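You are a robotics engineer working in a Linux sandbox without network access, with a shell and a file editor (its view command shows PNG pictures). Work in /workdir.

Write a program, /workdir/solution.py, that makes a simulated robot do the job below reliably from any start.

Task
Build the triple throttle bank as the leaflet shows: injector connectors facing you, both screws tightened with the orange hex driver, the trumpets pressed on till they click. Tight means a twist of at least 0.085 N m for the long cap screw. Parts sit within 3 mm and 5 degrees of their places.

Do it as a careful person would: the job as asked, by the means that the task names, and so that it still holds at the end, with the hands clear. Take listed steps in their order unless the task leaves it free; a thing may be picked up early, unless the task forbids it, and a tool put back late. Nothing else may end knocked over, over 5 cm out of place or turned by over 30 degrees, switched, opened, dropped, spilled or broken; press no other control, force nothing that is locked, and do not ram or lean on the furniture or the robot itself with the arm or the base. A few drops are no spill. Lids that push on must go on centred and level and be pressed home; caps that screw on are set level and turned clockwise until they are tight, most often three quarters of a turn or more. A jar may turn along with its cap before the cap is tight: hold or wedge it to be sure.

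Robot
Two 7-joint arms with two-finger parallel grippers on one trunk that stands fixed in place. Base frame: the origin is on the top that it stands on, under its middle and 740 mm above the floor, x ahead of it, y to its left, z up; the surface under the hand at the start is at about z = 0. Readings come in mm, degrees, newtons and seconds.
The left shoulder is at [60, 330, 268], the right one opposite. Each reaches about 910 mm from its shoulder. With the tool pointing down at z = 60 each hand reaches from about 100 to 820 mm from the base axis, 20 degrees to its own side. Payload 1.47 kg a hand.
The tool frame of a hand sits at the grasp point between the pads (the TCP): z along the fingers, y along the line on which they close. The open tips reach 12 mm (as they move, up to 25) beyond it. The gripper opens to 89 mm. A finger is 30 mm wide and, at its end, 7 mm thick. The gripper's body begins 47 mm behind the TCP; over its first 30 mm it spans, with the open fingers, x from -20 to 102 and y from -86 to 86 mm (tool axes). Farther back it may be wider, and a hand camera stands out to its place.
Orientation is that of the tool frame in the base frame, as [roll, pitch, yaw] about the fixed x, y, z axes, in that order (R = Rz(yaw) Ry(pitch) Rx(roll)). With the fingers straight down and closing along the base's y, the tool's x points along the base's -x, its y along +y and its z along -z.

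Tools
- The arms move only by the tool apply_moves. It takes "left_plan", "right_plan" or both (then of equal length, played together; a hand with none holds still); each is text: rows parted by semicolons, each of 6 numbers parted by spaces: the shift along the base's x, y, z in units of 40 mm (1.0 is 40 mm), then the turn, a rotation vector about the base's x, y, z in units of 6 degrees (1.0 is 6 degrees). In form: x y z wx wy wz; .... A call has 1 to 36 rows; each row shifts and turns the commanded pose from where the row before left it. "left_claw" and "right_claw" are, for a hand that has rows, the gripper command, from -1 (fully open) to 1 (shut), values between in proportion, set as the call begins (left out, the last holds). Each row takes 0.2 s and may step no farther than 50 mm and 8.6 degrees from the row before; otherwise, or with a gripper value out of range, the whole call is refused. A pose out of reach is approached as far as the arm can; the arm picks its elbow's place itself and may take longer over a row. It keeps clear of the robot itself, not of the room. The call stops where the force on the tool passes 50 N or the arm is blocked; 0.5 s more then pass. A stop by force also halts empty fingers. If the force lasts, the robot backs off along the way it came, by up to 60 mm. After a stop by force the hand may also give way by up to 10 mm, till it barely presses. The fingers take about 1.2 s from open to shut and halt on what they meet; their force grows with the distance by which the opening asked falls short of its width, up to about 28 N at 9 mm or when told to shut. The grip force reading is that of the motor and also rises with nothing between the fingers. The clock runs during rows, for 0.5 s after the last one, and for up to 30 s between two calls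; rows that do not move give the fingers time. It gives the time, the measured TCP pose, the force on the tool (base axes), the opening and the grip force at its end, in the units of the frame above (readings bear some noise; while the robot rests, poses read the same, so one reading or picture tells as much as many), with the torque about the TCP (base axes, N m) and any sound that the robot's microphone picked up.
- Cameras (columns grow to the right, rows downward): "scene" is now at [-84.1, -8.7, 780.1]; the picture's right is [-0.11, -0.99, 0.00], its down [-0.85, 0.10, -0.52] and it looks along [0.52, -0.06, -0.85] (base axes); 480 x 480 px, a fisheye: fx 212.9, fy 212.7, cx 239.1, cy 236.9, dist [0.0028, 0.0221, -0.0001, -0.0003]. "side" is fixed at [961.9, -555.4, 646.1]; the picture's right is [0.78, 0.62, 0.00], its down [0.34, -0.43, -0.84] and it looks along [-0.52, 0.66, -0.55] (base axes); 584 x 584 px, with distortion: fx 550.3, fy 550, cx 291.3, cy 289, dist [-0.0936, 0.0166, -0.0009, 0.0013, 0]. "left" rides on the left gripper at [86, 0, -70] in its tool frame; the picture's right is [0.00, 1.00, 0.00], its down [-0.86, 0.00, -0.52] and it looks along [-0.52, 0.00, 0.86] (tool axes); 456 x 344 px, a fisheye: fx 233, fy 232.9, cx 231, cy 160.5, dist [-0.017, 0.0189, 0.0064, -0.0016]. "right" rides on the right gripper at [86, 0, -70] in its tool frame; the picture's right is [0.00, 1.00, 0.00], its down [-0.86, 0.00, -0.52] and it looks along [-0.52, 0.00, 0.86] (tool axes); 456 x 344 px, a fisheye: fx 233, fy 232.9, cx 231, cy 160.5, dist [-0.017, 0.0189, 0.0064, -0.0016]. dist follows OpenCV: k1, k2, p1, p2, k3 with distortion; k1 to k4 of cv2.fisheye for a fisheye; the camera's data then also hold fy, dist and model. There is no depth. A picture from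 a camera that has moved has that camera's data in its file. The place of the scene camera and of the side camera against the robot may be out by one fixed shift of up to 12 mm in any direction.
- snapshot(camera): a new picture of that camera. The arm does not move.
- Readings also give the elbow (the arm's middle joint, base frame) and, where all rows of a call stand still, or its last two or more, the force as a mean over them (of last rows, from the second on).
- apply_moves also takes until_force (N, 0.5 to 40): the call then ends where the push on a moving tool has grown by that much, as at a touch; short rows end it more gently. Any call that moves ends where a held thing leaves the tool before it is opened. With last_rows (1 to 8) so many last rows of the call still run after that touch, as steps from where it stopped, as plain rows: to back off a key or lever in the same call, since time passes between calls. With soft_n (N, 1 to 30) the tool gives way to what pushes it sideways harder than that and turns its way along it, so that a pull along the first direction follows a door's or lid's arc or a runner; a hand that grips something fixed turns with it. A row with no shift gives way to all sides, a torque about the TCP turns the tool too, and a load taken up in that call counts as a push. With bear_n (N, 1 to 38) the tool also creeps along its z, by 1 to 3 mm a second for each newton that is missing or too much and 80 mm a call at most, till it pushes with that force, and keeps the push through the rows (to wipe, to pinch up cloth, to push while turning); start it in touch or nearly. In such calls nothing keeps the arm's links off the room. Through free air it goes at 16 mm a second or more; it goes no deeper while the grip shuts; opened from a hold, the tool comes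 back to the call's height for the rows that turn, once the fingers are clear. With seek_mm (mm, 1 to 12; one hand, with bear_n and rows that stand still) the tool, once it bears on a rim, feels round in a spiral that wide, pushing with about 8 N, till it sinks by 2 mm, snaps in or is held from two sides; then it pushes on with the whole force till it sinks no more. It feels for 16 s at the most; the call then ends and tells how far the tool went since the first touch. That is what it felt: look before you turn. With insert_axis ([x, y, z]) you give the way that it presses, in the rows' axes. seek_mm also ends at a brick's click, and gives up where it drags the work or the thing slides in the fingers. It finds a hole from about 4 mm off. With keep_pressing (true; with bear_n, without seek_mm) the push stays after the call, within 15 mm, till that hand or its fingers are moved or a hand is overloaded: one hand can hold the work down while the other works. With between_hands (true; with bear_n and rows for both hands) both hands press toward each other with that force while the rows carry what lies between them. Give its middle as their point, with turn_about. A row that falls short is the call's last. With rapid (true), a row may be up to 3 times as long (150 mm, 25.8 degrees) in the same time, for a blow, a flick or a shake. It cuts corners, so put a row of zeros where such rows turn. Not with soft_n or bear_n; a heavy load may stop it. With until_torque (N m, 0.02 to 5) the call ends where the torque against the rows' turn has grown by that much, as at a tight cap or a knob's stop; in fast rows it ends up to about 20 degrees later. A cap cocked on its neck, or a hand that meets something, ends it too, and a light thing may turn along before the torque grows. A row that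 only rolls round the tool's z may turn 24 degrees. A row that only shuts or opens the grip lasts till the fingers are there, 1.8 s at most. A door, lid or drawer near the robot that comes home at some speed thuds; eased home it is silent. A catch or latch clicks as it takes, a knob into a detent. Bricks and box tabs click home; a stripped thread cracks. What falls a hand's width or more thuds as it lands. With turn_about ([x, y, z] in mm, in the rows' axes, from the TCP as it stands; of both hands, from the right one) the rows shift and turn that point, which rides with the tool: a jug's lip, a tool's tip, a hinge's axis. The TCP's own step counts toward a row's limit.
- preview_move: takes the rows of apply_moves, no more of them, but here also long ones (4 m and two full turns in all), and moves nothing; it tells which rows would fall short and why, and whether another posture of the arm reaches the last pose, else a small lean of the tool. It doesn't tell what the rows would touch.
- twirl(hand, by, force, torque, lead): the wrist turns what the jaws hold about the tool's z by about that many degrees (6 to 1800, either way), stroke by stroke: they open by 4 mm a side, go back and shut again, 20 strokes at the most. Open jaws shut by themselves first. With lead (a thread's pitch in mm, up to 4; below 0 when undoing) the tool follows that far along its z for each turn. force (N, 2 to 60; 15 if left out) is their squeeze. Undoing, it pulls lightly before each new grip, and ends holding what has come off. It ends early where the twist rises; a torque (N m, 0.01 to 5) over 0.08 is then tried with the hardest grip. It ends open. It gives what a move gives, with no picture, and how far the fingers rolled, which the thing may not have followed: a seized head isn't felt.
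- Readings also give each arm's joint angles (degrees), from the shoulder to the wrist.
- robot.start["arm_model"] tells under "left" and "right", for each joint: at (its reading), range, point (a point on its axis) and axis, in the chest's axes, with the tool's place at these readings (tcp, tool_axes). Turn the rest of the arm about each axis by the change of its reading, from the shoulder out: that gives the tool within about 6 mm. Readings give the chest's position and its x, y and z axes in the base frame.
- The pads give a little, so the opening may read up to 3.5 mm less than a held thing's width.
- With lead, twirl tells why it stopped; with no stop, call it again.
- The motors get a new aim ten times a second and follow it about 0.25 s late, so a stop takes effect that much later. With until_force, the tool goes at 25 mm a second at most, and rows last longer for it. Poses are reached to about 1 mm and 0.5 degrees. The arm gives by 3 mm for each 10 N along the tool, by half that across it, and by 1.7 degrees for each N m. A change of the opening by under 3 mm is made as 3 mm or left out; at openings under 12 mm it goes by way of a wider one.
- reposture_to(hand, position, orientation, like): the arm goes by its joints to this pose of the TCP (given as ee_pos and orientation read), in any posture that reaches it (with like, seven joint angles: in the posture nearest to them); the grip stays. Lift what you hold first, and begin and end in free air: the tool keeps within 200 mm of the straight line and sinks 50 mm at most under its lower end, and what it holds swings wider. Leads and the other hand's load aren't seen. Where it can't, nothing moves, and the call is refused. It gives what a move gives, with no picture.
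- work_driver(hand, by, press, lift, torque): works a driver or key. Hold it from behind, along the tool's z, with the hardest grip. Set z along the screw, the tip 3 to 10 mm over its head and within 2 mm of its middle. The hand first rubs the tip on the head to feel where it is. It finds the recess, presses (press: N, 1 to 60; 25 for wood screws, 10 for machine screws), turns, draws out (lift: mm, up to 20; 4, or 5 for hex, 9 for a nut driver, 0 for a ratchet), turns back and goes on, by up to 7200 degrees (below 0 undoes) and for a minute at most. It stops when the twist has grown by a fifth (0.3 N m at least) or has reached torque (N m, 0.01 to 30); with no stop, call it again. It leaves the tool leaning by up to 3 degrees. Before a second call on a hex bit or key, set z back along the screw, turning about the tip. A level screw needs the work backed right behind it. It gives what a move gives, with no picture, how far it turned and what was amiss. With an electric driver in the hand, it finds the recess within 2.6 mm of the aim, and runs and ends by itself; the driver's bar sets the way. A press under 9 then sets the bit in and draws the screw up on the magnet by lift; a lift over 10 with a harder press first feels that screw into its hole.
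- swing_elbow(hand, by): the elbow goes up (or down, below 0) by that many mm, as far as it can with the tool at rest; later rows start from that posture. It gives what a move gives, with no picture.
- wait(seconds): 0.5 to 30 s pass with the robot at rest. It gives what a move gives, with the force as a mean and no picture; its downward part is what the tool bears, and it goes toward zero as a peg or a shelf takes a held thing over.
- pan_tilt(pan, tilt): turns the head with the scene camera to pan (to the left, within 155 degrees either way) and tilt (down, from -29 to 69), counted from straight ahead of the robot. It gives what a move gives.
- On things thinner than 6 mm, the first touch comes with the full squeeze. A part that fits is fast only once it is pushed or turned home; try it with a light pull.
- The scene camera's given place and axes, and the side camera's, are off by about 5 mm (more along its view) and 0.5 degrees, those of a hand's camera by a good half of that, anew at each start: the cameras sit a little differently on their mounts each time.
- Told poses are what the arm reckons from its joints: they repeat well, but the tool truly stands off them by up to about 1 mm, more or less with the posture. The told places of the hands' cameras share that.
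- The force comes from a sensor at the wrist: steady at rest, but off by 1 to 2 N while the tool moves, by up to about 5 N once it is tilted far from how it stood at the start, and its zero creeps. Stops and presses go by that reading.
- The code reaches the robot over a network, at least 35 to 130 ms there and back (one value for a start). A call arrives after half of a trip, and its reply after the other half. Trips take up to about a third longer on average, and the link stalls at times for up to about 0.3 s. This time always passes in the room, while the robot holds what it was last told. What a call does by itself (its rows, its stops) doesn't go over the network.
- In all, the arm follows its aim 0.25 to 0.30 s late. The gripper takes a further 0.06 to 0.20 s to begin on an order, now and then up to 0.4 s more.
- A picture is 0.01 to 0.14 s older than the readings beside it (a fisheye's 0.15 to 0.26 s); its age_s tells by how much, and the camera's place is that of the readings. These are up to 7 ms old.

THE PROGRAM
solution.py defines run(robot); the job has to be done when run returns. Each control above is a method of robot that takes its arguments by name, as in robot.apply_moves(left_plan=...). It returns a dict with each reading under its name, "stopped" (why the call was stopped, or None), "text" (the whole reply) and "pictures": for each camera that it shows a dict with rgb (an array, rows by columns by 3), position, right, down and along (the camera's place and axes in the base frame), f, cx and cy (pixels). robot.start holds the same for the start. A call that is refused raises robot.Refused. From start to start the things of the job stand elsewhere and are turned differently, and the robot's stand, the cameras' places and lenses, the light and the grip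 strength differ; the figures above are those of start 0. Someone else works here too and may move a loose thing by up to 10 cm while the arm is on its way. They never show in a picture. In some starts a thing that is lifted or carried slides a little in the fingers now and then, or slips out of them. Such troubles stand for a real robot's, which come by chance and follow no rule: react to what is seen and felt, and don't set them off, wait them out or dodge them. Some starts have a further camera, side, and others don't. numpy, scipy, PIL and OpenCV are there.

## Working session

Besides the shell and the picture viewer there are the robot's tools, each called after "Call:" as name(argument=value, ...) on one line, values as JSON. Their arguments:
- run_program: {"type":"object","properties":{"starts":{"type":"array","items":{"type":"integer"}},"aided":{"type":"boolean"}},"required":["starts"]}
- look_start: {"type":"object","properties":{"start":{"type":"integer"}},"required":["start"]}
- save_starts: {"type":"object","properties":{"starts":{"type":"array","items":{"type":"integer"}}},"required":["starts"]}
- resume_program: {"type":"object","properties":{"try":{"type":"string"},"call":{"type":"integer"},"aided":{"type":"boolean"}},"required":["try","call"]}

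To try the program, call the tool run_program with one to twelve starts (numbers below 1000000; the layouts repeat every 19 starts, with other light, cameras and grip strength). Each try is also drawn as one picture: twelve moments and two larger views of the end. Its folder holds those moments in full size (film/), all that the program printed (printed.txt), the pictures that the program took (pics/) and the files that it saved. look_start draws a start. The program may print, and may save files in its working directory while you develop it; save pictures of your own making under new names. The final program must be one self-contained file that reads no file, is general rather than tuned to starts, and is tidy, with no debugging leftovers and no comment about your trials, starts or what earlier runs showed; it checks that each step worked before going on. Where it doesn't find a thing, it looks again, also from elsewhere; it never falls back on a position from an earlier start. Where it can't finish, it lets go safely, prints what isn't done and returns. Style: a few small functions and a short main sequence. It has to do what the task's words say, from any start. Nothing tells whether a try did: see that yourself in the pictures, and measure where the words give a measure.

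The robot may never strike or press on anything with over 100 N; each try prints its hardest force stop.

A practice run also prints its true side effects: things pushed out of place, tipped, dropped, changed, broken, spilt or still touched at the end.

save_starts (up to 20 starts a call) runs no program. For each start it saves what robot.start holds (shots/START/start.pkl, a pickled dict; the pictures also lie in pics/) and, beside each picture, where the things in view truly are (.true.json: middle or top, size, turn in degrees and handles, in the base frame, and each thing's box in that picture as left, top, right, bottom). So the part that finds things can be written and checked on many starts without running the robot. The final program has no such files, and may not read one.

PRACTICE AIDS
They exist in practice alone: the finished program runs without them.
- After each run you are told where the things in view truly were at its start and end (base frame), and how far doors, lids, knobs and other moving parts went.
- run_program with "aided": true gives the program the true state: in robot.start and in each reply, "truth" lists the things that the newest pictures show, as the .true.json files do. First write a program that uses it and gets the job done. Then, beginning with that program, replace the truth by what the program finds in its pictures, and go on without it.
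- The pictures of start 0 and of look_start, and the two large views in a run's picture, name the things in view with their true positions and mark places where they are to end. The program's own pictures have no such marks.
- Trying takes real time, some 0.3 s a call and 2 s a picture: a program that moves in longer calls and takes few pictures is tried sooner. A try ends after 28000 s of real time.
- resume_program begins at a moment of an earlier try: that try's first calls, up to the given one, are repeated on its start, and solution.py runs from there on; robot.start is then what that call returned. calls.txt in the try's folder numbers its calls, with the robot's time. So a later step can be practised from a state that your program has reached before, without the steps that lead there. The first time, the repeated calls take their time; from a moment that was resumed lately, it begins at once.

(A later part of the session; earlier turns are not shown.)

```bash
cd /workdir; wc -l src/*.py; cat src/f_cell.py
```

```text
   83 src/a_geometry.py
  132 src/b_things.py
  197 src/c_vision.py
   80 src/d_search.py
  231 src/e_arm.py
  250 src/f_cell.py
  309 src/g_handling.py
  294 src/h_steps.py
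 1576 total
# ---------------------------------------------------------------- what is known of the bench

Fixture = namedtuple("Fixture", "pose size")
LOOSE = (RAIL, TRUMPET, DRIVER, INJECTOR, SEAL, SPACER, SCREW)
SURVEY = [(400, 420), (560, 420), (560, 100), (400, 100)]
SECOND_SURVEY = [(480, 260), (480, -60), (580, -60)]
SEARCH = block((360, 490, 620), range(-450, 451, 150), [210])
BENCH = np.array([700, 598])  # how far ahead and aside things can lie
SCREW_BLOCK = 105  # the length of the block that the screws stand in


def sheet(xs, ys, z, spacing=8):
    return block(*(np.linspace(a, b, 2 + int((b - a) / spacing)) for a, b in (xs, ys)), [z])


BODY_TOP = np.vstack([sheet((-92, 45), (-154, 150), PLATE - 2), sheet((-74, -26), (-134, 134), 84)]
                     + [circle(16.6, 49, *at) for at in SEATS] + [circle(11.6, 66, *at) for at in POSTS]
                     + [sheet((-26, x), (y - 4, y + 4), 58) for x, y in POSTS])
WHEEL = [block((-75, -25), (-130, -108), (25, 75))]
LEAFLET_FACE = np.vstack([sheet((-96, 96), (-214, 214), 4, 12),
                          apply(pose(99, ry=60), sheet((-306, 0), (-216, 216), 0, 9))])


def within(T, points, half_x, half_y):
    local = apply(inv(T), points)
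    return (abs(local[..., 0]) < half_x) & (abs(local[..., 1]) < half_y)


def coincide(old, new):
    """Whether two parts were seen in one and the same place."""
    return (norm((apply(old.pose, old.kind.corners) - place(new.pose))[:, :2], axis=1).min() < 18
            or old.kind is new.kind and norm(place(old.pose) - place(new.pose)) < 30)


class Cell:
    """The robot and its picture of the bench."""

    def __init__(self, robot):
        self.robot, self.reply = robot, robot.start
        self.arms = [Arm(self, "right"), Arm(self, "left")]
        self.arm, self.body, self.leaflet = self.arms[0], None, None
        self.sounds, self.drawn = "", np.zeros(3)
        self.parts, self.built, self.fixtures, self.tried = [], [], [], []
        self.holders = {SCREW: [], DRIVER: []}
        self.bare = np.zeros(GRID.shape[:2], bool)
        self.update_obstacles()

    def call(self, control, **arguments):
        try:
            self.reply = getattr(self.robot, control)(**arguments)
        except self.robot.Refused as refusal:
            raise Trouble(str(refusal)) from None
        self.sounds += str(self.reply.get("heard") or "")
        if "left the tool" in str(self.reply["stopped"]) and self.arm.held:
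            check_hold(self.arm)
            raise Trouble(f"the {self.arm.held.kind.name} has shifted in the fingers")
        return self.reply["stopped"]

    def arm_for(self, T):
        """The arm on the side of a pose, with the other one out of its way."""
        self.arm, other = self.arms[::-1] if T[1, 3] > 0 else self.arms
        other.park()
        return self.arm

    def update_obstacles(self, without=None):
        clouds = [apply(p.pose, p.kind.corners) for p in self.parts + self.built if p is not without]
        clouds += [apply(f.pose, sheet(*np.outer(f.size, (-0.5, 0.5)), 32)) for f in self.fixtures]
        clouds += [apply(T, cloud) for T, cloud in ((self.body, BODY_TOP), (self.leaflet, LEAFLET_FACE))
                   if T is not None]
        self.obstacles = np.vstack(clouds + [np.empty((0, 3))])

    @contextmanager
    def ignoring(self, part):
        self.update_obstacles(without=part)
        yield
        self.update_obstacles()

    def forget(self, part):
        self.parts = [p for p in self.parts if p is not part]
        self.update_obstacles()

    def renew(self, old, new):
        self.parts.append(new)
        self.forget(old)
        return new

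    def add(self, part):
        self.built.append(part)
        self.update_obstacles()

    def mounted(self, kind, at):
        return any(p.kind is kind and within(self.body @ pose(*at), place(p.pose), 10, 10) for p in self.built)

    def note_holder(self, part):
        if part.kind.sunk and not self.on_plate(place(part.pose)):
            self.holders[part.kind].insert(0, part)

    def holder(self, kind):
        """Where a kind of part last stood in a holder that is empty now."""
        return min(self.holders[kind], key=lambda h: any(p.kind is kind and coincide(p, h) for p in self.parts)).pose

    def find(self, kind):
        """The loose part of a kind that was seen best; it is searched for if none is known."""
        for _ in self.searches(kind):
            found = [(p.score + (p.kind is kind), p) for p in self.parts if p.kind.standing is kind]
            if found:
                return highest(found)[1]
        raise Trouble(f"no {kind.name} was found")

    def searches(self, kind):
        """Looks for a kind of part from one place after another."""
        yield
        if kind is SCREW:
            for fixture in sorted(self.fixtures, key=lambda f: max(f.size)):
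                if max(fixture.size) > 0.8 * SCREW_BLOCK:
                    yield self.scan_for_screws(fixture)
        near = place(self.arm.tool)
        for spot in sorted(SEARCH, key=lambda spot: norm(spot - near) + 999 * (spot[1] * near[1] < 0)):
            with suppress(Trouble):
                self.arm_for(pose(*spot)).travel(down(*spot))
                self.note(self.arm.look(), kind)
            yield

    def scan_for_screws(self, fixture):
        arm, views = self.arm_for(fixture.pose), []
        arm.grip(89)
        for yaw in (-60, 0, 60):
            try:
                arm.travel(down(*place(fixture.pose)[:2], 120, yaw))
                views.append(arm.look())
            except Trouble:
                continue
        if len(views) > 1:
            spots = sheet(*np.outer(fixture.size, (-0.5, 0.5)), SCREW.height + 4, 0.8)
            self.parts += find_screws(views, apply(fixture.pose, spots))
            self.update_obstacles()

    def free_spots(self, arm):
        """The places in easy reach that lie farthest from everything and from the bench's edges."""
        spots = block(range(400, 650, 30), arm.side * np.arange(60, 520, 30), [0])
        things = np.vstack([self.obstacles, *map(place, self.tried)])
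        gaps = np.min([cdist(spots[:, :2], things[:, :2]).min(1), *(BENCH - abs(spots[:, :2])).T], 0)
        return [pose(*spot) for spot in spots[np.argsort(-gaps)[:50]]]

    def on_plate(self, points, margin=0):
        return within(self.body @ pose(-23.5, -2), points, 68.5 + margin, 152 + margin)

    def taken(self, points, margin):
        """Which points lie under the body or the leaflet."""
        return self.on_plate(points, margin) | within(self.leaflet, points, 96 + margin, 210 + margin)

    def is_open(self, point):
        """Whether a point lies on the bench, and neither under the leaflet nor amid the body."""
        return (100 < point[0] and (abs(point[:2]) < BENCH).all() and not within(self.leaflet, point, 93, 207)
                and not within(self.body @ pose(-32), point, 50, 100))

    def sightings(self, view, kind, wanted):
        """The loose parts of a kind in a picture; a wanted kind may also have fallen over."""
        mounted = view.draw(WHEEL * (kind is SPACER), self.body)
        for part in self.built:
            mounted |= view.draw(part.kind.coloured * (part.kind.colour == kind.colour), part.pose)
        ways = [kind] * (kind is not SCREW) + kind.fallen * (wanted and self.holders.get(kind) != [])
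        alike = [p for p in self.parts if kind is SEAL and p.kind.standing is RAIL]
        for blob in blobs(view.without(alike), ways[0].colour) if ways else ():
            if mounted[blob].mean() < 0.3 and on_bench(view, blob, self.body):
                floor = PLATE * self.on_plate(view.on_level(centroid(blob), PLATE + kind.height / 2))
                part = max((recognise(view, way, blob, floor) for way in ways), key=lambda p: p.score)
                if part.score > 0.5 and self.is_open(place(part.pose)):
                    yield part._replace(score=part.score - norm(place(view.eye) - place(part.pose)) / 1000)

    def note(self, view, wanted=None):
        """Brings the list of loose parts up to date with a picture."""
        bench = view.mask("bench")
        drawn = [view.draw(p.kind.solids, p.pose) for p in self.parts]
        self.parts = [p for p, d in zip(self.parts, drawn) if d.sum() < 30 or bench[d].mean() < 0.75]
        for kind in LOOSE:
            for new in self.sightings(view, kind, kind is wanted):
                rivals = [p for p in self.parts if p.kind.colour == kind.colour and coincide(p, new)]
                if new.score > 0.2 and all(p.kind.standing is kind and p.score < new.score
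                                           or kind is RAIL and p.kind.standing is SEAL for p in rivals):
                    self.parts = [p for p in self.parts if not any(p is r for r in rivals)] + [new]
        self.update_obstacles()

    def find_fixtures(self):
        """Whatever else stands on the bench, as boxes."""
        points = np.dstack([GRID, np.zeros(GRID.shape[:2])])
        covered = np.uint8(~self.bare & ~self.taken(points, 8))
        for part in self.parts:
            if part.kind is not DRIVER:
                cells = (apply(part.pose, part.kind.corners)[:, :2] - GRID[0, 0]) / CELL
                cv2.fillConvexPoly(covered, cv2.convexHull(np.int32(cells[:, ::-1])), 0)
        covered = cv2.morphologyEx(covered, cv2.MORPH_OPEN, np.ones((9, 9)))
        self.fixtures = []
        for contour in cv2.findContours(covered, cv2.RETR_EXTERNAL, cv2.CHAIN_APPROX_SIMPLE)[0]:
            middle, size, angle = cv2.minAreaRect(np.float32(GRID[0, 0] + CELL * contour[:, 0, ::-1]))
            if 25 < min(size) and max(size) < 250 and 250 < middle[0] < 640:
                self.fixtures.append(Fixture(pose(*middle, rz=angle), np.array(size)))
        self.update_obstacles()

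    def sweep(self, arm, spots):
        views = []
        for x, y in spots:
            arm.travel(down(x, y * arm.side, 300))
            views.append(arm.look())
        return views

    def map_bench(self, views):
        self.bare = np.max([flatten(view, view.mask("bench"), 0) for view in views], 0) > 0.5
        self.leaflet = find_leaflet(views, self.bare)
        self.update_obstacles()

    def calibrate(self, arm, body):
        """Fits the camera's mount, and the body as this arm sees it, from several sides."""
        views = []
        for y, yaw, distance in ((-90, 0, 125), (0, -70, 170), (0, 0, 210), (0, 70, 170), (90, 0, 125)):
            arm.travel(arm.view_pose(apply(body, (-15, y, 70)), yaw, distance))
            views.append(arm.look())
        for reach in (20, 14, 8, 3):
            body, share = fit_body(views, body, reach=reach, lens=1)
        if share < 0.6:
            raise Trouble("the throttle body is not seen clearly")
        arm.body = self.body = body

    def survey(self):
        """Each hand looks over its side of the bench and is calibrated on the body."""
        views = []
        self.arms[1].park()
        for arm in self.arms:
            own = self.sweep(arm, SURVEY)
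            body = find_body(own)
            if body is None:
                own += self.sweep(arm, SECOND_SURVEY)
                body = find_body(own)
            if body is None:
                raise Trouble("the throttle body was not found")
            views += own
            self.body = body
            self.map_bench(views)
            self.calibrate(arm, body)
            arm.park()
        self.map_bench(views)
        if self.leaflet is None:
            raise Trouble("the leaflet was not found, so the arms cannot keep clear of it")
        for view in views:
            self.note(view)
        for part in self.parts:
            self.note_holder(part)
        self.find_fixtures()
```

```bash
cd /workdir; cat src/g_handling.py
```

```text
# ---------------------------------------------------------------- taking and setting down

CLEAR_HEIGHT = 85  # finger tips at this height pass over all loose parts but the driver
TAKE_GAP, RELEASE_GAP = 12, 9  # how much wider than a part the fingers open
# Ways to put the finger tips on a part, as (lean, shift, roll); leaning further would ground the camera.
TOUCHES = [(0, -9, 0), (0, 9, 0)] + [(lean, 15 * np.sign(lean), roll)
                                     for lean in (0, 25, 42, -25, -42, -55) for roll in (0, -20, 20, -40, 40)
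                                     if lean + abs(roll) < 70]
PECKS = [(0, 0)] + [p[:2] for r, n in ((0.8, 6), (1.6, 10), (2.5, 14)) for p in circle(r, 0, n=n)]


def roomiest(arm, options, width=None, suits=lambda T: True):
    """Of (cost, tool pose) options, one that the arm reaches from above with room round the hand."""
    rooms = [min(arm.hand_room(T, width), 10) for _, T in options]
    for room, (_, T) in sorted(zip(rooms, options), key=lambda o: o[1][0] - o[0]):
        if (room > 1 and all(arm.hand_room(raised(T, z), width) > min(room, 6) - 1 for z in (40, 80))
                and all(arm.posture(raised(T, z)) is not None for z in (0, 80)) and suits(T)):
            return T
    return None


def grasps(kind):
    """Ways to take a kind of part, as (turn, lean, shift on the pads): the wanted ones, then makeshifts.

    A fallen part is taken aslant from its top end, so that a quarter turn of the hand stands it up.
    """
    if kind is not kind.standing:
        return ([(0, 38, 15), (180, -52, -15)],
                [(yaw, lean, 15 * np.sign(lean)) for yaw in (0, 180) for lean in (0, 12, -12, 24, -24)])
    yaws = kind.grip.yaws if kind in (RAIL, DRIVER) else ANY_YAW
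    leaning = [(yaw, lean, shift + 8 * np.sign(lean))
               for yaw, lean, shift in product(yaws, (0, 10, 20, 30, -15), kind.grip.shifts)]
    return (list(product(kind.grip.yaws, [0], kind.grip.shifts)),
            [way for way in leaning if abs(way[2]) < 10 or kind is RAIL])


def tips_at(point, width, yaw, lean, shift, roll=0):
    """The tool pose that has the finger tips at a point, shifted along their edge; with roll, the lower tip."""
    T = down(0, 0, 0, yaw, lean) @ pose(rx=roll)
    return pose(*(point - apply(T, (shift, np.sign(roll) * (width / 2 + 7), reach_of_tips(width))))) @ T


def best_grasp(arm, part, ways):
    """The best tool pose for taking a part, if there is any; one that has failed comes last."""
    grip, options = part.kind.grip, []
    for yaw, lean, shift in ways:
        dip = (15 * np.sign(lean) - shift) * np.sin(np.radians(lean))  # of the fingers' lower corner
        lift = max(0, dip + min(2, grip.tips) - grip.tips)
        T = tips_at(apply(part.pose, (0, 0, grip.tips + lift)), grip.width, heading(part.pose) + yaw, lean, shift)
        failed = any(norm(place(T) - place(old)) < 20 and norm(turn_between(T, old)) < 25
                     for old in arm.cell.tried)
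        awkward = abs(wrap(heading(T) - arm.azimuth(T))) / 40 + abs(wrap(yaw)) / 60
        options.append((awkward + abs(lean) / 4 + abs(shift) ** 0.5 + lift + 20 * failed, T))
    with arm.cell.ignoring(part):
        return roomiest(arm, options, grip.width + TAKE_GAP)


def plan_grasp(arm, part):
    """A tool pose for taking a part, in the part's frame, and whether the part can be mounted from it."""
    for makeshift, ways in enumerate(grasps(part.kind)):
        if (tool := best_grasp(arm, part, ways)) is not None:
            return inv(part.pose) @ tool, not makeshift and part.kind is part.kind.standing
    return None, False


def above(part, hold, by):
    """The tool pose of a grasp, raised till the finger tips are that far over the part."""
    return raised(part.pose @ hold, part.kind.height - part.kind.grip.tips + by)


def sight(arm, part, attempt):
    """Looks for a part where it was last seen; gives it as it is now, or None."""
    top, kind = apply(part.pose, (0, 0, part.kind.height)), part.kind.standing
    views = [arm.view_pose(top, arm.azimuth(part.pose) + yaw, 220, lean)
             for lean in (0, 12, 24, 36) for yaw in np.roll((0, -30, 30), attempt)]
    with suppress(StopIteration):
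        arm.travel(next(T for T in views if arm.hand_room(T) > 15 and arm.posture(T) is not None))
    view = arm.look()
    arm.cell.forget(part)
    arm.cell.note(view, kind)
    near = [p for p in arm.cell.parts if p.kind.standing is kind and norm(place(p.pose) - place(part.pose)) < 40]
    if not near and view.coverage(part) > 0.6 and (seen := fit_part([view], part)).score > 0.5:
        return arm.cell.renew(part, seen)  # it touches something of its colour
    if not near and view.coverage(part) > 0.3 and part.score > -0.5:
        arm.cell.renew(part, part._replace(score=part.score - 0.6))  # it gets a look from another side
    return min(near, key=lambda p: norm(place(p.pose) - place(part.pose)), default=None)


def draw_out(arm, part):
    """Draws a hemmed-in part toward the open bench, with the finger tips on top of it, and never back."""
    def openness(way):
        gaps = cdist(points[:, :2] + way[:2], cell.obstacles[:, :2]).min(1)
        reach = norm((top + way - arm.points0[1])[:2])
        return np.log(gaps + 1).mean() - max(300 - reach, reach - 560, 0) / 35

    cell, width = arm.cell, 37 * (part.kind.standing is TRUMPET)
    points = apply(part.pose, part.kind.corners)[::5]
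    level = points[:, 2].max()
    top = np.r_[points[points[:, 2] > level - 5].mean(0)[:2], level]
    cell.tried.clear()
    with cell.ignoring(part):
        ways = [way for way in circle(15, 0) if cell.is_open(top + 8 * way) and way @ cell.drawn > -1]
        way = cell.drawn = 2.5 * max(ways, key=openness, default=np.zeros(3))
        options = [(abs(yaw) / 40 + np.abs(touch) @ (0.2, 1, 1), tips_at(top, width, yaw, *touch))
                   for yaw in ANY_YAW for touch in TOUCHES]
        tool = roomiest(arm, options, width + 1, lambda T: arm.hand_room(pose(*way) @ T, width + 1) > 1
                        and arm.way_to(raised(T, CLEAR_HEIGHT)) is not None)
    if tool is None or part.kind.sunk:
        raise Trouble(f"the {part.kind.name} at {place(part.pose)[:2].round()} cannot be reached")
    arm.grip(width)
    arm.travel(raised(tool, CLEAR_HEIGHT))
    arm.settle(raised(tool, 25))
    if arm.lower(23 + part.kind.height, 3, 1):
        arm.rise(-2, 1)
        arm.move(pose(*way) @ arm.tool, 3, until_force=12)
    arm.rise(CLEAR_HEIGHT, 10)
    cell.renew(part, part._replace(pose=pose(*way / 2) @ part.pose))


def connector_shows(view, T):
    """Whether an upright injector's connector is where its pose has it."""
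    barrel, connector = INJECTOR.solids
    drawn = view.draw([connector], T) & ~view.draw([barrel, *INJECTOR.front], T) & view.clear
    return 2 * np.count_nonzero(view.mask("green") & drawn) >= np.count_nonzero(drawn)


def close_in(arm, part, hold):
    """Brings the open hand over a part, looking as it comes; gives the part, or None if it is gone."""
    arm.grip(part.kind.grip.width + TAKE_GAP)
    for go, by in ((arm.travel, max(30, CLEAR_HEIGHT - part.kind.height)), (arm.settle, 10)):
        go(above(part, hold, by))
        view = arm.look()
        seen = fit_part([view], part, reach=5)
        backward = part.kind is INJECTOR and not connector_shows(view, seen.pose)
        if seen.score < 0.4 or view.coverage(seen) < 0.3 or backward:
            arm.cell.forget(part)
            arm.cell.note(view)
            return None
        part = arm.cell.renew(part, seen)
    return part


def fills_hand(arm, kind):
    """Whether the opening suits a kind of part; a soft one gives, and a fallen one may be caught anywhere."""
    spare = 17 if kind.grip.squeeze else 3.5 if kind is kind.standing else 0.45 * kind.grip.width
    return abs(arm.width - kind.grip.width) < spare


def take(arm, part, hold, turn=0):
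    """Grips a part, notes how it sits in the hand and lifts it, after any turn that is to free it."""
    arm.settle(above(part, hold, 10))
    arm.settle(part.pose @ hold)
    arm.grip(part.kind.grip.squeeze)
    if not fills_hand(arm, part.kind):
        arm.grip(part.kind.grip.width + TAKE_GAP)
        raise Trouble(f"the {part.kind.name} was missed")
    arm.cell.tried, arm.cell.drawn = [], np.zeros(3)
    arm.cell.forget(part)
    arm.cell.note_holder(part)
    hold = inv(arm.tool) @ fit_part([arm.look()], part, reach=4).pose
    arm.held = Part(part.kind, pose(y=-hold[1, 3]) @ hold)  # the fingers centre it
    if turn:
        arm.move(part.pose @ pose(z=1, rz=turn) @ inv(part.pose) @ arm.tool, until_force=8)
    if arm.move(raised(arm.tool, 12), 3, until_force=10):
        let_go(arm, 40)
        raise Trouble(f"the {part.kind.name} does not come free")
    arm.rise(68)


def tipped_to_bit(view, T, pads):
    """The held driver, tipped between the pads so that it ends where the dark line of its bit does."""
    def off_end(T):
        return norm(view.project(place(T) + 2 * pads[:3, 0]) - view.project(line[end]))

    T = fit([view], BIT.edges, BIT.colour, T, (0, 0, 0, 1, 0, 0), pads, 4)[0]
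    line = apply(T, block([0], [0], np.arange(40, -45, -0.5)))
    across = np.outer((-6, 6, -1, 0, 1), pads[:3, 1])
    red = sample(view.rgb[..., 0], view.project(line + across[:, None]))
    beside, along = red[:2].min(0), red[2:].min(0)
    ends = np.flatnonzero(along > np.maximum((np.median(along[:40]) + beside) / 2, 20))
    if len(ends) == 0 or beside[end := ends[0]] < 26:  # the ground behind it is too dark
        return T
    return min((pads @ pose(ry=a) @ inv(pads) @ T for a in np.arange(-12, 12, 0.2)), key=off_end)


def check_hold(arm):
    """Looks whether the held part is still there, and allows for any sliding; gives the picture."""
    view, (kind, T, _) = arm.look(), arm.carried
    if not fills_hand(arm, kind) or kind.grip.squeeze and view.coverage(arm.carried) < 0.2:
        arm.held = None
        raise Dropped(f"the {kind.name} slipped out of the fingers")
    pads = arm.pads
    if kind is DRIVER:
        for _ in range(2):
            T, _ = fit([view], kind.edges, kind.colour, T, (0, 0, 6, 0, 0, 0), pads, 12)
            T = tipped_to_bit(view, T, pads)
    else:
        freedom = (0.3, 0.3, 6, 0, 6 * (kind.height > kind.span), 0)
        seen, share = fit([view], kind.edges, kind.colour, T, freedom, pads, 12)
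        pixels = norm(view.project(place(seen)) - view.project(place(T)))
        T = seen if share > 0.5 and (T[2, 3] - seen[2, 3] > 2.5 or pixels > 4) else T
    arm.held = Part(kind, inv(view.tool) @ T)
    return view


def follow_swivel(arm):
    """Looks how far a screw has swivelled between the pads, as it does each time that it meets a rim."""
    arm.rise(10, 5)
    T, share = fit([arm.look()], SCREW.edges, SCREW.colour, arm.carried.pose, (0, 0, 0, 2, 3, 0), arm.pads, 5)
    if share > 0.4:
        arm.held = Part(SCREW, inv(arm.tool) @ T)


def feel_in(arm, tool, depth, spare):
    """Lowers the held part into a hole, trying round about, till it is within spare of the tool pose."""
    kind, goal, hover = arm.held.kind, tool @ arm.held.pose, depth + 4
    for shift in PECKS[:17:2] if kind is SCREW else PECKS:
        tool = pose(*shift) @ goal @ inv(arm.held.pose)
        arm.settle(raised(tool, hover))
        arm.lower(hover + 2, 6, 1.5)
        short = arm.tool[2, 3] - tool[2, 3]
        if short < spare:
            return
        hover = max(depth, short) + 3
        arm.rise(hover - short, 5)
        if kind is SCREW and arm.cell.on_plate(place(goal)):  # it does not show against its block
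            follow_swivel(arm)
    raise Trouble(f"the {kind.name} does not go in")


def let_go(arm, lift):
    width, arm.held = arm.held.kind.grip.width, None
    arm.grip(width + RELEASE_GAP)
    arm.rise(lift, 10)


def as_it_rests(held):
    """The held part in the best way of resting that the hand can turn it to."""
    standing = held.kind.standing
    for kind in (standing, *standing.fallen):
        T = held.pose @ held.kind.frame @ inv(kind.frame)
        if T[2, 2] < -0.53:
            return Part(kind, T @ inv(held.kind.poise) if kind is standing else T)
    return held


def resting_place(arm):
    """The held part as it may rest in its holder, or else on a free spot of the bench, easy to take."""
    def easy(T):
        return kind.sunk or ((abs(apply(T @ hold, kind.corners)[:, :2]) < BENCH).all()
                             and best_grasp(arm, Part(kind, T @ hold), grasps(kind)[0]) is not None
                             and arm.way_to(raised(T, 80)) is not None)

    kind, hold, _ = as_it_rests(arm.held)
    spots = [arm.cell.holder(kind)] if kind.sunk else arm.cell.free_spots(arm)
    options = [(rank / 8 + abs(yaw) / 20, spot @ pose(rz=yaw) @ inv(hold))
               for rank, spot in enumerate(spots) for yaw in ANY_YAW]
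    tool = roomiest(arm, [(cost + abs(heading(T)) / 30, T) for cost, T in options],
                    arm.width + RELEASE_GAP if kind.sunk else None, easy)
    if tool is None:
        raise Trouble(f"there is no room to set the {kind.name} down")
    return Part(kind, tool @ hold)


def put_back(arm):
    part = resting_place(arm)
    arm.travel(raised(part.pose @ inv(as_it_rests(arm.held).pose), 80 + part.kind.sunk / 2))
    check_hold(arm)
    tool = part.pose @ inv(as_it_rests(arm.held).pose)
    if part.kind.sunk:
        feel_in(arm, tool, part.kind.sunk, 12)
    elif not arm.move(raised(tool, 14), 5, until_force=5):
        arm.lower(20, 3, 1)
    elif arm.tool[2, 3] > tool[2, 3] + 25 + part.kind.span / 4:
        arm.cell.tried.append(tool)
        raise Trouble(f"something lies where the {part.kind.name} was to be set down")
    let_go(arm, CLEAR_HEIGHT)
    arm.cell.parts.append(part)
    arm.cell.update_obstacles()


def pick_up(cell, kind):
    """Gets a part of a kind into a hand; tells whether it can be mounted as it is held."""
    for attempt in range(8):
        part = cell.find(kind)
        arm = cell.arm_for(cell.holder(kind) if kind.sunk and part.kind is not kind else part.pose)
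        if part.kind is not SCREW and (part := sight(arm, part, attempt)) is None:
            continue
        hold, final = plan_grasp(arm, part)
        failures = sum(norm((place(T) - place(part.pose))[:2]) < 40 for T in cell.tried)
        if hold is None or failures > 2 and not part.kind.sunk:
            draw_out(arm, part)
            continue
        cell.tried.append(part.pose @ hold)
        if part := close_in(arm, part, hold):
            take(arm, part, hold)
            return final
    raise Trouble(f"no {kind.name} could be picked up")


def fetch(cell, kind):
    """Takes a part, setting it down and taking it anew till it can be mounted; gives the arm."""
    for _ in range(5):
        if pick_up(cell, kind):
            return cell.arm
        put_back(cell.arm)
    raise Trouble(f"the {kind.name} cannot be got upright into the hand")
```

```bash
cd /workdir; cat src/h_steps.py
```

```text
# ---------------------------------------------------------------- the leaflet's steps

TWIST = 0.17  # N m, twice what the screws need


def body_seen(arm, view):
    """The body's pose as the arm sees it in its present posture."""
    view = view.without(arm.cell.built + ([arm.carried] if arm.held else []))
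    body, share = fit_body([view], arm.body, (1.5, 1.5, 0, 0, 0, 0.3), reach=4)
    return body if share > 0.3 else arm.body


def under_tab(view, T):
    """A screw's place, moved to where the hole in the rail's tab shows."""
    seen, share = fit([view], lambda *_: rim(3.6, 37, bright_inside=False), RAIL.colour, T,
                      (1.5, 1.5, 0, 0, 0, 0), reach=4)
    return seen if share > 0.7 else T


def offer(arm, home, depth):
    """Holds the part over its place on the body; gives the tool pose that would bring it home."""
    kind = arm.held.kind
    yaws = [0] if kind in (INJECTOR, RAIL) else ANY_YAW
    tools = [arm.body @ home @ pose(rz=yaw) @ inv(arm.held.pose) for yaw in yaws]
    tool = roomiest(arm, [(abs(heading(T)) / 30, T) for T in tools], kind.grip.width + RELEASE_GAP)
    if tool is None:
        raise Trouble(f"there is no room to mount the {kind.name}")
    goal = inv(arm.body) @ tool @ arm.held.pose
    arm.travel(raised(tool, depth + 40))
    arm.move(raised(tool, depth + 18), 5, until_force=8)
    view = check_hold(arm)
    if slant(arm.held.pose) > 3:
        raise Trouble(f"the {kind.name} has slid askew in the fingers")
    goal = body_seen(arm, view) @ goal
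    return (under_tab(view, goal) if kind is SCREW else goal) @ inv(arm.held.pose)


def reach_for(cell, tips, width):
    """Brings the tips of the empty hand, at an opening, to a point on the body; gives the arm."""
    arm, local = cell.arm, raised(down(*tips), reach_of_tips(width))
    arm.grip(width)
    arm.travel(raised(arm.body @ local, 50))
    tool = body_seen(arm, arm.look()) @ local
    arm.settle(raised(tool, 20))
    arm.settle(tool)
    return arm


def seen_at(arm, kind, home):
    """Looks at a part in its place on the body; gives its pose against that place."""
    view = arm.look()
    place_seen = body_seen(arm, view) @ home
    view = view.without([p for p in arm.cell.built if p.kind is RAIL and kind is INJECTOR])
    seen = fit_part([view], Part(kind, place_seen), (0.7, 0.7, 3, 0, 0, 0 if kind.round else 9), reach=5)
    if seen.score < 0.3 or view.coverage(seen) < 0.2:
        raise Trouble(f"the {kind.name} is not in its place")
    return inv(place_seen) @ seen.pose


def fit_loosely(cell, kind, home, depth, spare=5, force=0):
    """Mounts a part as far as it sinks into its place by itself, or with a push."""
    arm = fetch(cell, kind)
    with suppress(Dropped):  # it may have dropped into its place
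        feel_in(arm, offer(arm, home, depth), depth, spare)
        if force:
            arm.push(force)
        let_go(arm, 40)
    seen_at(arm, kind, home)
    cell.add(Part(kind, arm.body @ home))


def press_seal(cell, at, force):
    """Pushes on a seal in the full grip, since finger tips would sink into the rubber."""
    arm = reach_for(cell, (*at, 53.5), 31)
    arm.grip(0)
    arm.push(force)
    if arm.width < 11:  # it has rolled onto its edge and is held by its faces
        cell.built.pop()
        arm.held = Part(SEAL.fallen[0], inv(arm.tool) @ arm.body @ pose(*at, 42.5, rz=90))
        raise Trouble("the seal has rolled over")
    arm.grip(31)
    arm.rise(40)


def fit_seal(cell, at):
    if not cell.mounted(SEAL, at):
        fit_loosely(cell, SEAL, pose(*at, 48), 3, 6)
    for force in (28, 36):
        press_seal(cell, at, force)
        if seen_at(cell.arm, SEAL, pose(*at, 45))[2, 3] < 0.7:
            return
    raise Trouble("the seal does not go home")


def make_room(cell, _):
    """Takes the rail away from the body's front, where the parts to come would hem it in."""
    if within(cell.body, place(cell.find(RAIL).pose), 105, 200):
        put_back(fetch(cell, RAIL))


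def fit_injector(cell, at):
    fit_loosely(cell, INJECTOR, pose(*at, 35), 22, force=21)  # the push settles the seal under it


def fit_spacer(cell, at):
    fit_loosely(cell, SPACER, pose(*at, 60), 6, 2.4)


def fit_rail(cell, at):
    fit_loosely(cell, RAIL, pose(*at, 90), 13)


def fit_screw(cell, at):
    fit_loosely(cell, SCREW, pose(*at, 56.5), 38.5)


MOUNTS = {SEAL: (SEATS, fit_seal), INJECTOR: (SEATS, fit_injector), SPACER: (POSTS, fit_spacer),
          RAIL: ([(0, 0)], fit_rail), SCREW: (POSTS, fit_screw)}


def still_in_place(cell):
    """The mounted parts that show under those that came after them; the driver tells of the screws."""
    views = []
    for y in (-30, 30):
        cell.arm.travel(cell.arm.body @ down(30, y, 175))
        views.append(cell.arm.look())
    return [part for n, part in enumerate(cell.built, 1)
            if part.kind is SCREW or any(view.without(cell.built[n:]).coverage(part) > 0.15 for view in views)]


def take_off(cell):
    """Lifts the part that was mounted last off the body and sets it down."""
    arm, part = cell.arm_for(cell.holder(SCREW)), cell.built[-1]
    hold, _ = plan_grasp(arm, part)
    if hold is None:
        raise Trouble(f"the {part.kind.name} cannot be taken off")
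    arm.grip(part.kind.grip.width + TAKE_GAP)
    arm.travel(above(part, hold, 30))
    take(arm, fit_part([arm.look()], part, reach=4), hold, 18 * (part.kind is SCREW))  # its thread may have caught
    cell.built.pop()
    put_back(arm)


def mend(cell, _):
    """Mounts anew any part that has left its place, after taking off those that come after it."""
    for _ in range(12):
        cell.built = still_in_place(cell)
        empty = [(kind, at) for kind, (places, _) in MOUNTS.items() for at in places if not cell.mounted(kind, at)]
        if not empty:
            return
        kind, at = empty[0]
        cell.find(kind)
        while any(part.kind in list(MOUNTS)[list(MOUNTS).index(kind) + 1:] for part in cell.built):
            take_off(cell)
        MOUNTS[kind][1](cell, at)
    raise Trouble("the parts do not stay in their places")


def upright(arm, tool):
    """The upright tool pose that has the driver's tip where the given one has it."""
    T = down(0, 0, 0, heading(tool))
    return pose(*(place(tool @ arm.held.pose) - place(T @ arm.held.pose))) @ T


def drive(arm):
    """Works the driver till it stops; tells whether its tip is then where a screwed-down head has it."""
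    for _ in range(8):
        if arm.cell.call("work_driver", hand=arm.name, by=3600, press=10, lift=5, torque=TWIST - 0.03):
            return 93 < arm.carried.pose[2, 3] < 100
        arm.move(upright(arm, arm.tool))
    return False


def twist(arm):
    """Turns the driver on by small steps till the wrist feels the wanted twist; gives the twist."""
    arm.rise(-2)
    for _ in range(8):
        arm.move(arm.tool @ pose(rz=3))
        felt = arm.read("wrist_torque")[2]
        if felt > TWIST:
            break
    arm.move(arm.tool @ pose(rz=-2))
    return felt


def tighten(cell, at):
    arm = cell.arm if cell.arm.held else fetch(cell, DRIVER)
    for _ in range(3):
        tool = offer(arm, pose(*at, 107.5), 52)  # at that height the bit shows against the rail
        arm.settle(raised(upright(arm, tool), 4))
        tight = drive(arm) and twist(arm) > TWIST
        arm.rise(15, 3)
        arm.rise(35)
        if tight:
            return
    raise Trouble("the screw is not tight")


def return_driver(cell, _):
    for _ in range(4):
        if cell.arm.held:
            put_back(cell.arm)
        if cell.find(DRIVER).kind is DRIVER:
            return
        pick_up(cell, DRIVER)
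    raise Trouble("the driver is not back in its stand")


def face_connector(cell, at):
    """Sets an injector's connector straight between the fingers."""
    arm = reach_for(cell, (at[0] + 29, at[1], 73), 26)
    arm.grip(10)
    pinched = 12 < arm.width < 14.5
    arm.grip(26)
    arm.rise(60)
    if not pinched or abs(heading(seen_at(arm, INJECTOR, pose(*at, 35)))) > 7:
        raise Trouble("the connector does not face the front")


def fit_trumpet(cell, at):
    cell.sounds = ""
    fit_loosely(cell, TRUMPET, pose(*at, 76), 7.5, 2.5)


def press_trumpet(cell, at):
    """Presses on a trumpet's rim with the finger tips till it clicks."""
    arm = reach_for(cell, (*at, 126), 37)
    for force in (24, 32, 40):
        if "snap" not in cell.sounds:
            arm.push(force)
    arm.rise(30)
    if "snap" not in cell.sounds:
        raise Trouble("the trumpet did not click")
    seen_at(arm, TRUMPET, pose(*at, 75))


def check_all(cell, _):
    if len(still_in_place(cell)) < len(cell.built):
        raise Trouble("a part has left its place")


# ---------------------------------------------------------------- the job

STEPS = [("looking over the bench", [None], [lambda cell, _: cell.survey()]),
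         ("the seals", SEATS, [fit_seal]),
         ("making room round the rail", [None], [make_room]),
         ("the injectors", SEATS, [fit_injector]),
         ("the spacers", POSTS, [fit_spacer]),
         ("the rail", [(0, 0)], [fit_rail]),
         ("putting the screws in", POSTS, [fit_screw]),
         ("checking the loose parts", [None], [mend]),
         ("tightening the screws", POSTS, [tighten]),
         ("putting the driver back", [None], [return_driver]),
         ("setting the connectors straight", SEATS, [face_connector]),
         ("the trumpets", BORES, [fit_trumpet, press_trumpet]),
         ("finding every part in its place at the end", [None], [check_all])]


def recover(cell, _=None):
    """Lifts the hands clear and puts back what they hold."""
    for arm in cell.arms:
        room, room_above = arm.hand_room(arm.tool), arm.hand_room(raised(arm.tool, 60))
        if arm.tool[2, 3] < (260 if arm.held or room < 8 else 70) and room_above >= min(room, 3):
            arm.rise(60, 10)
        if arm.held:
            put_back(arm)


def withdraw(cell, _):
    recover(cell)
    for arm in cell.arms:
        arm.park()


def persist(cell, step, at, tries=10):
    """Does a step, starting it afresh after any trouble; tells whether it worked."""
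    for attempt in range(tries):
        try:
            if attempt:
                recover(cell)
            step(cell, at)
            return True
        except (Trouble, ValueError, cv2.error) as trouble:  # a poor picture may defeat a fit
            print(f"Trouble: {trouble}.")
    return False


def run(robot):
    cell = Cell(robot)
    for done, (_, places, steps) in enumerate(STEPS):
        if not all(persist(cell, step, at) for at in places for step in steps):
            print("Not done:", ", ".join(words for words, *_ in STEPS[done:]))
            break
    persist(cell, withdraw, None)
```

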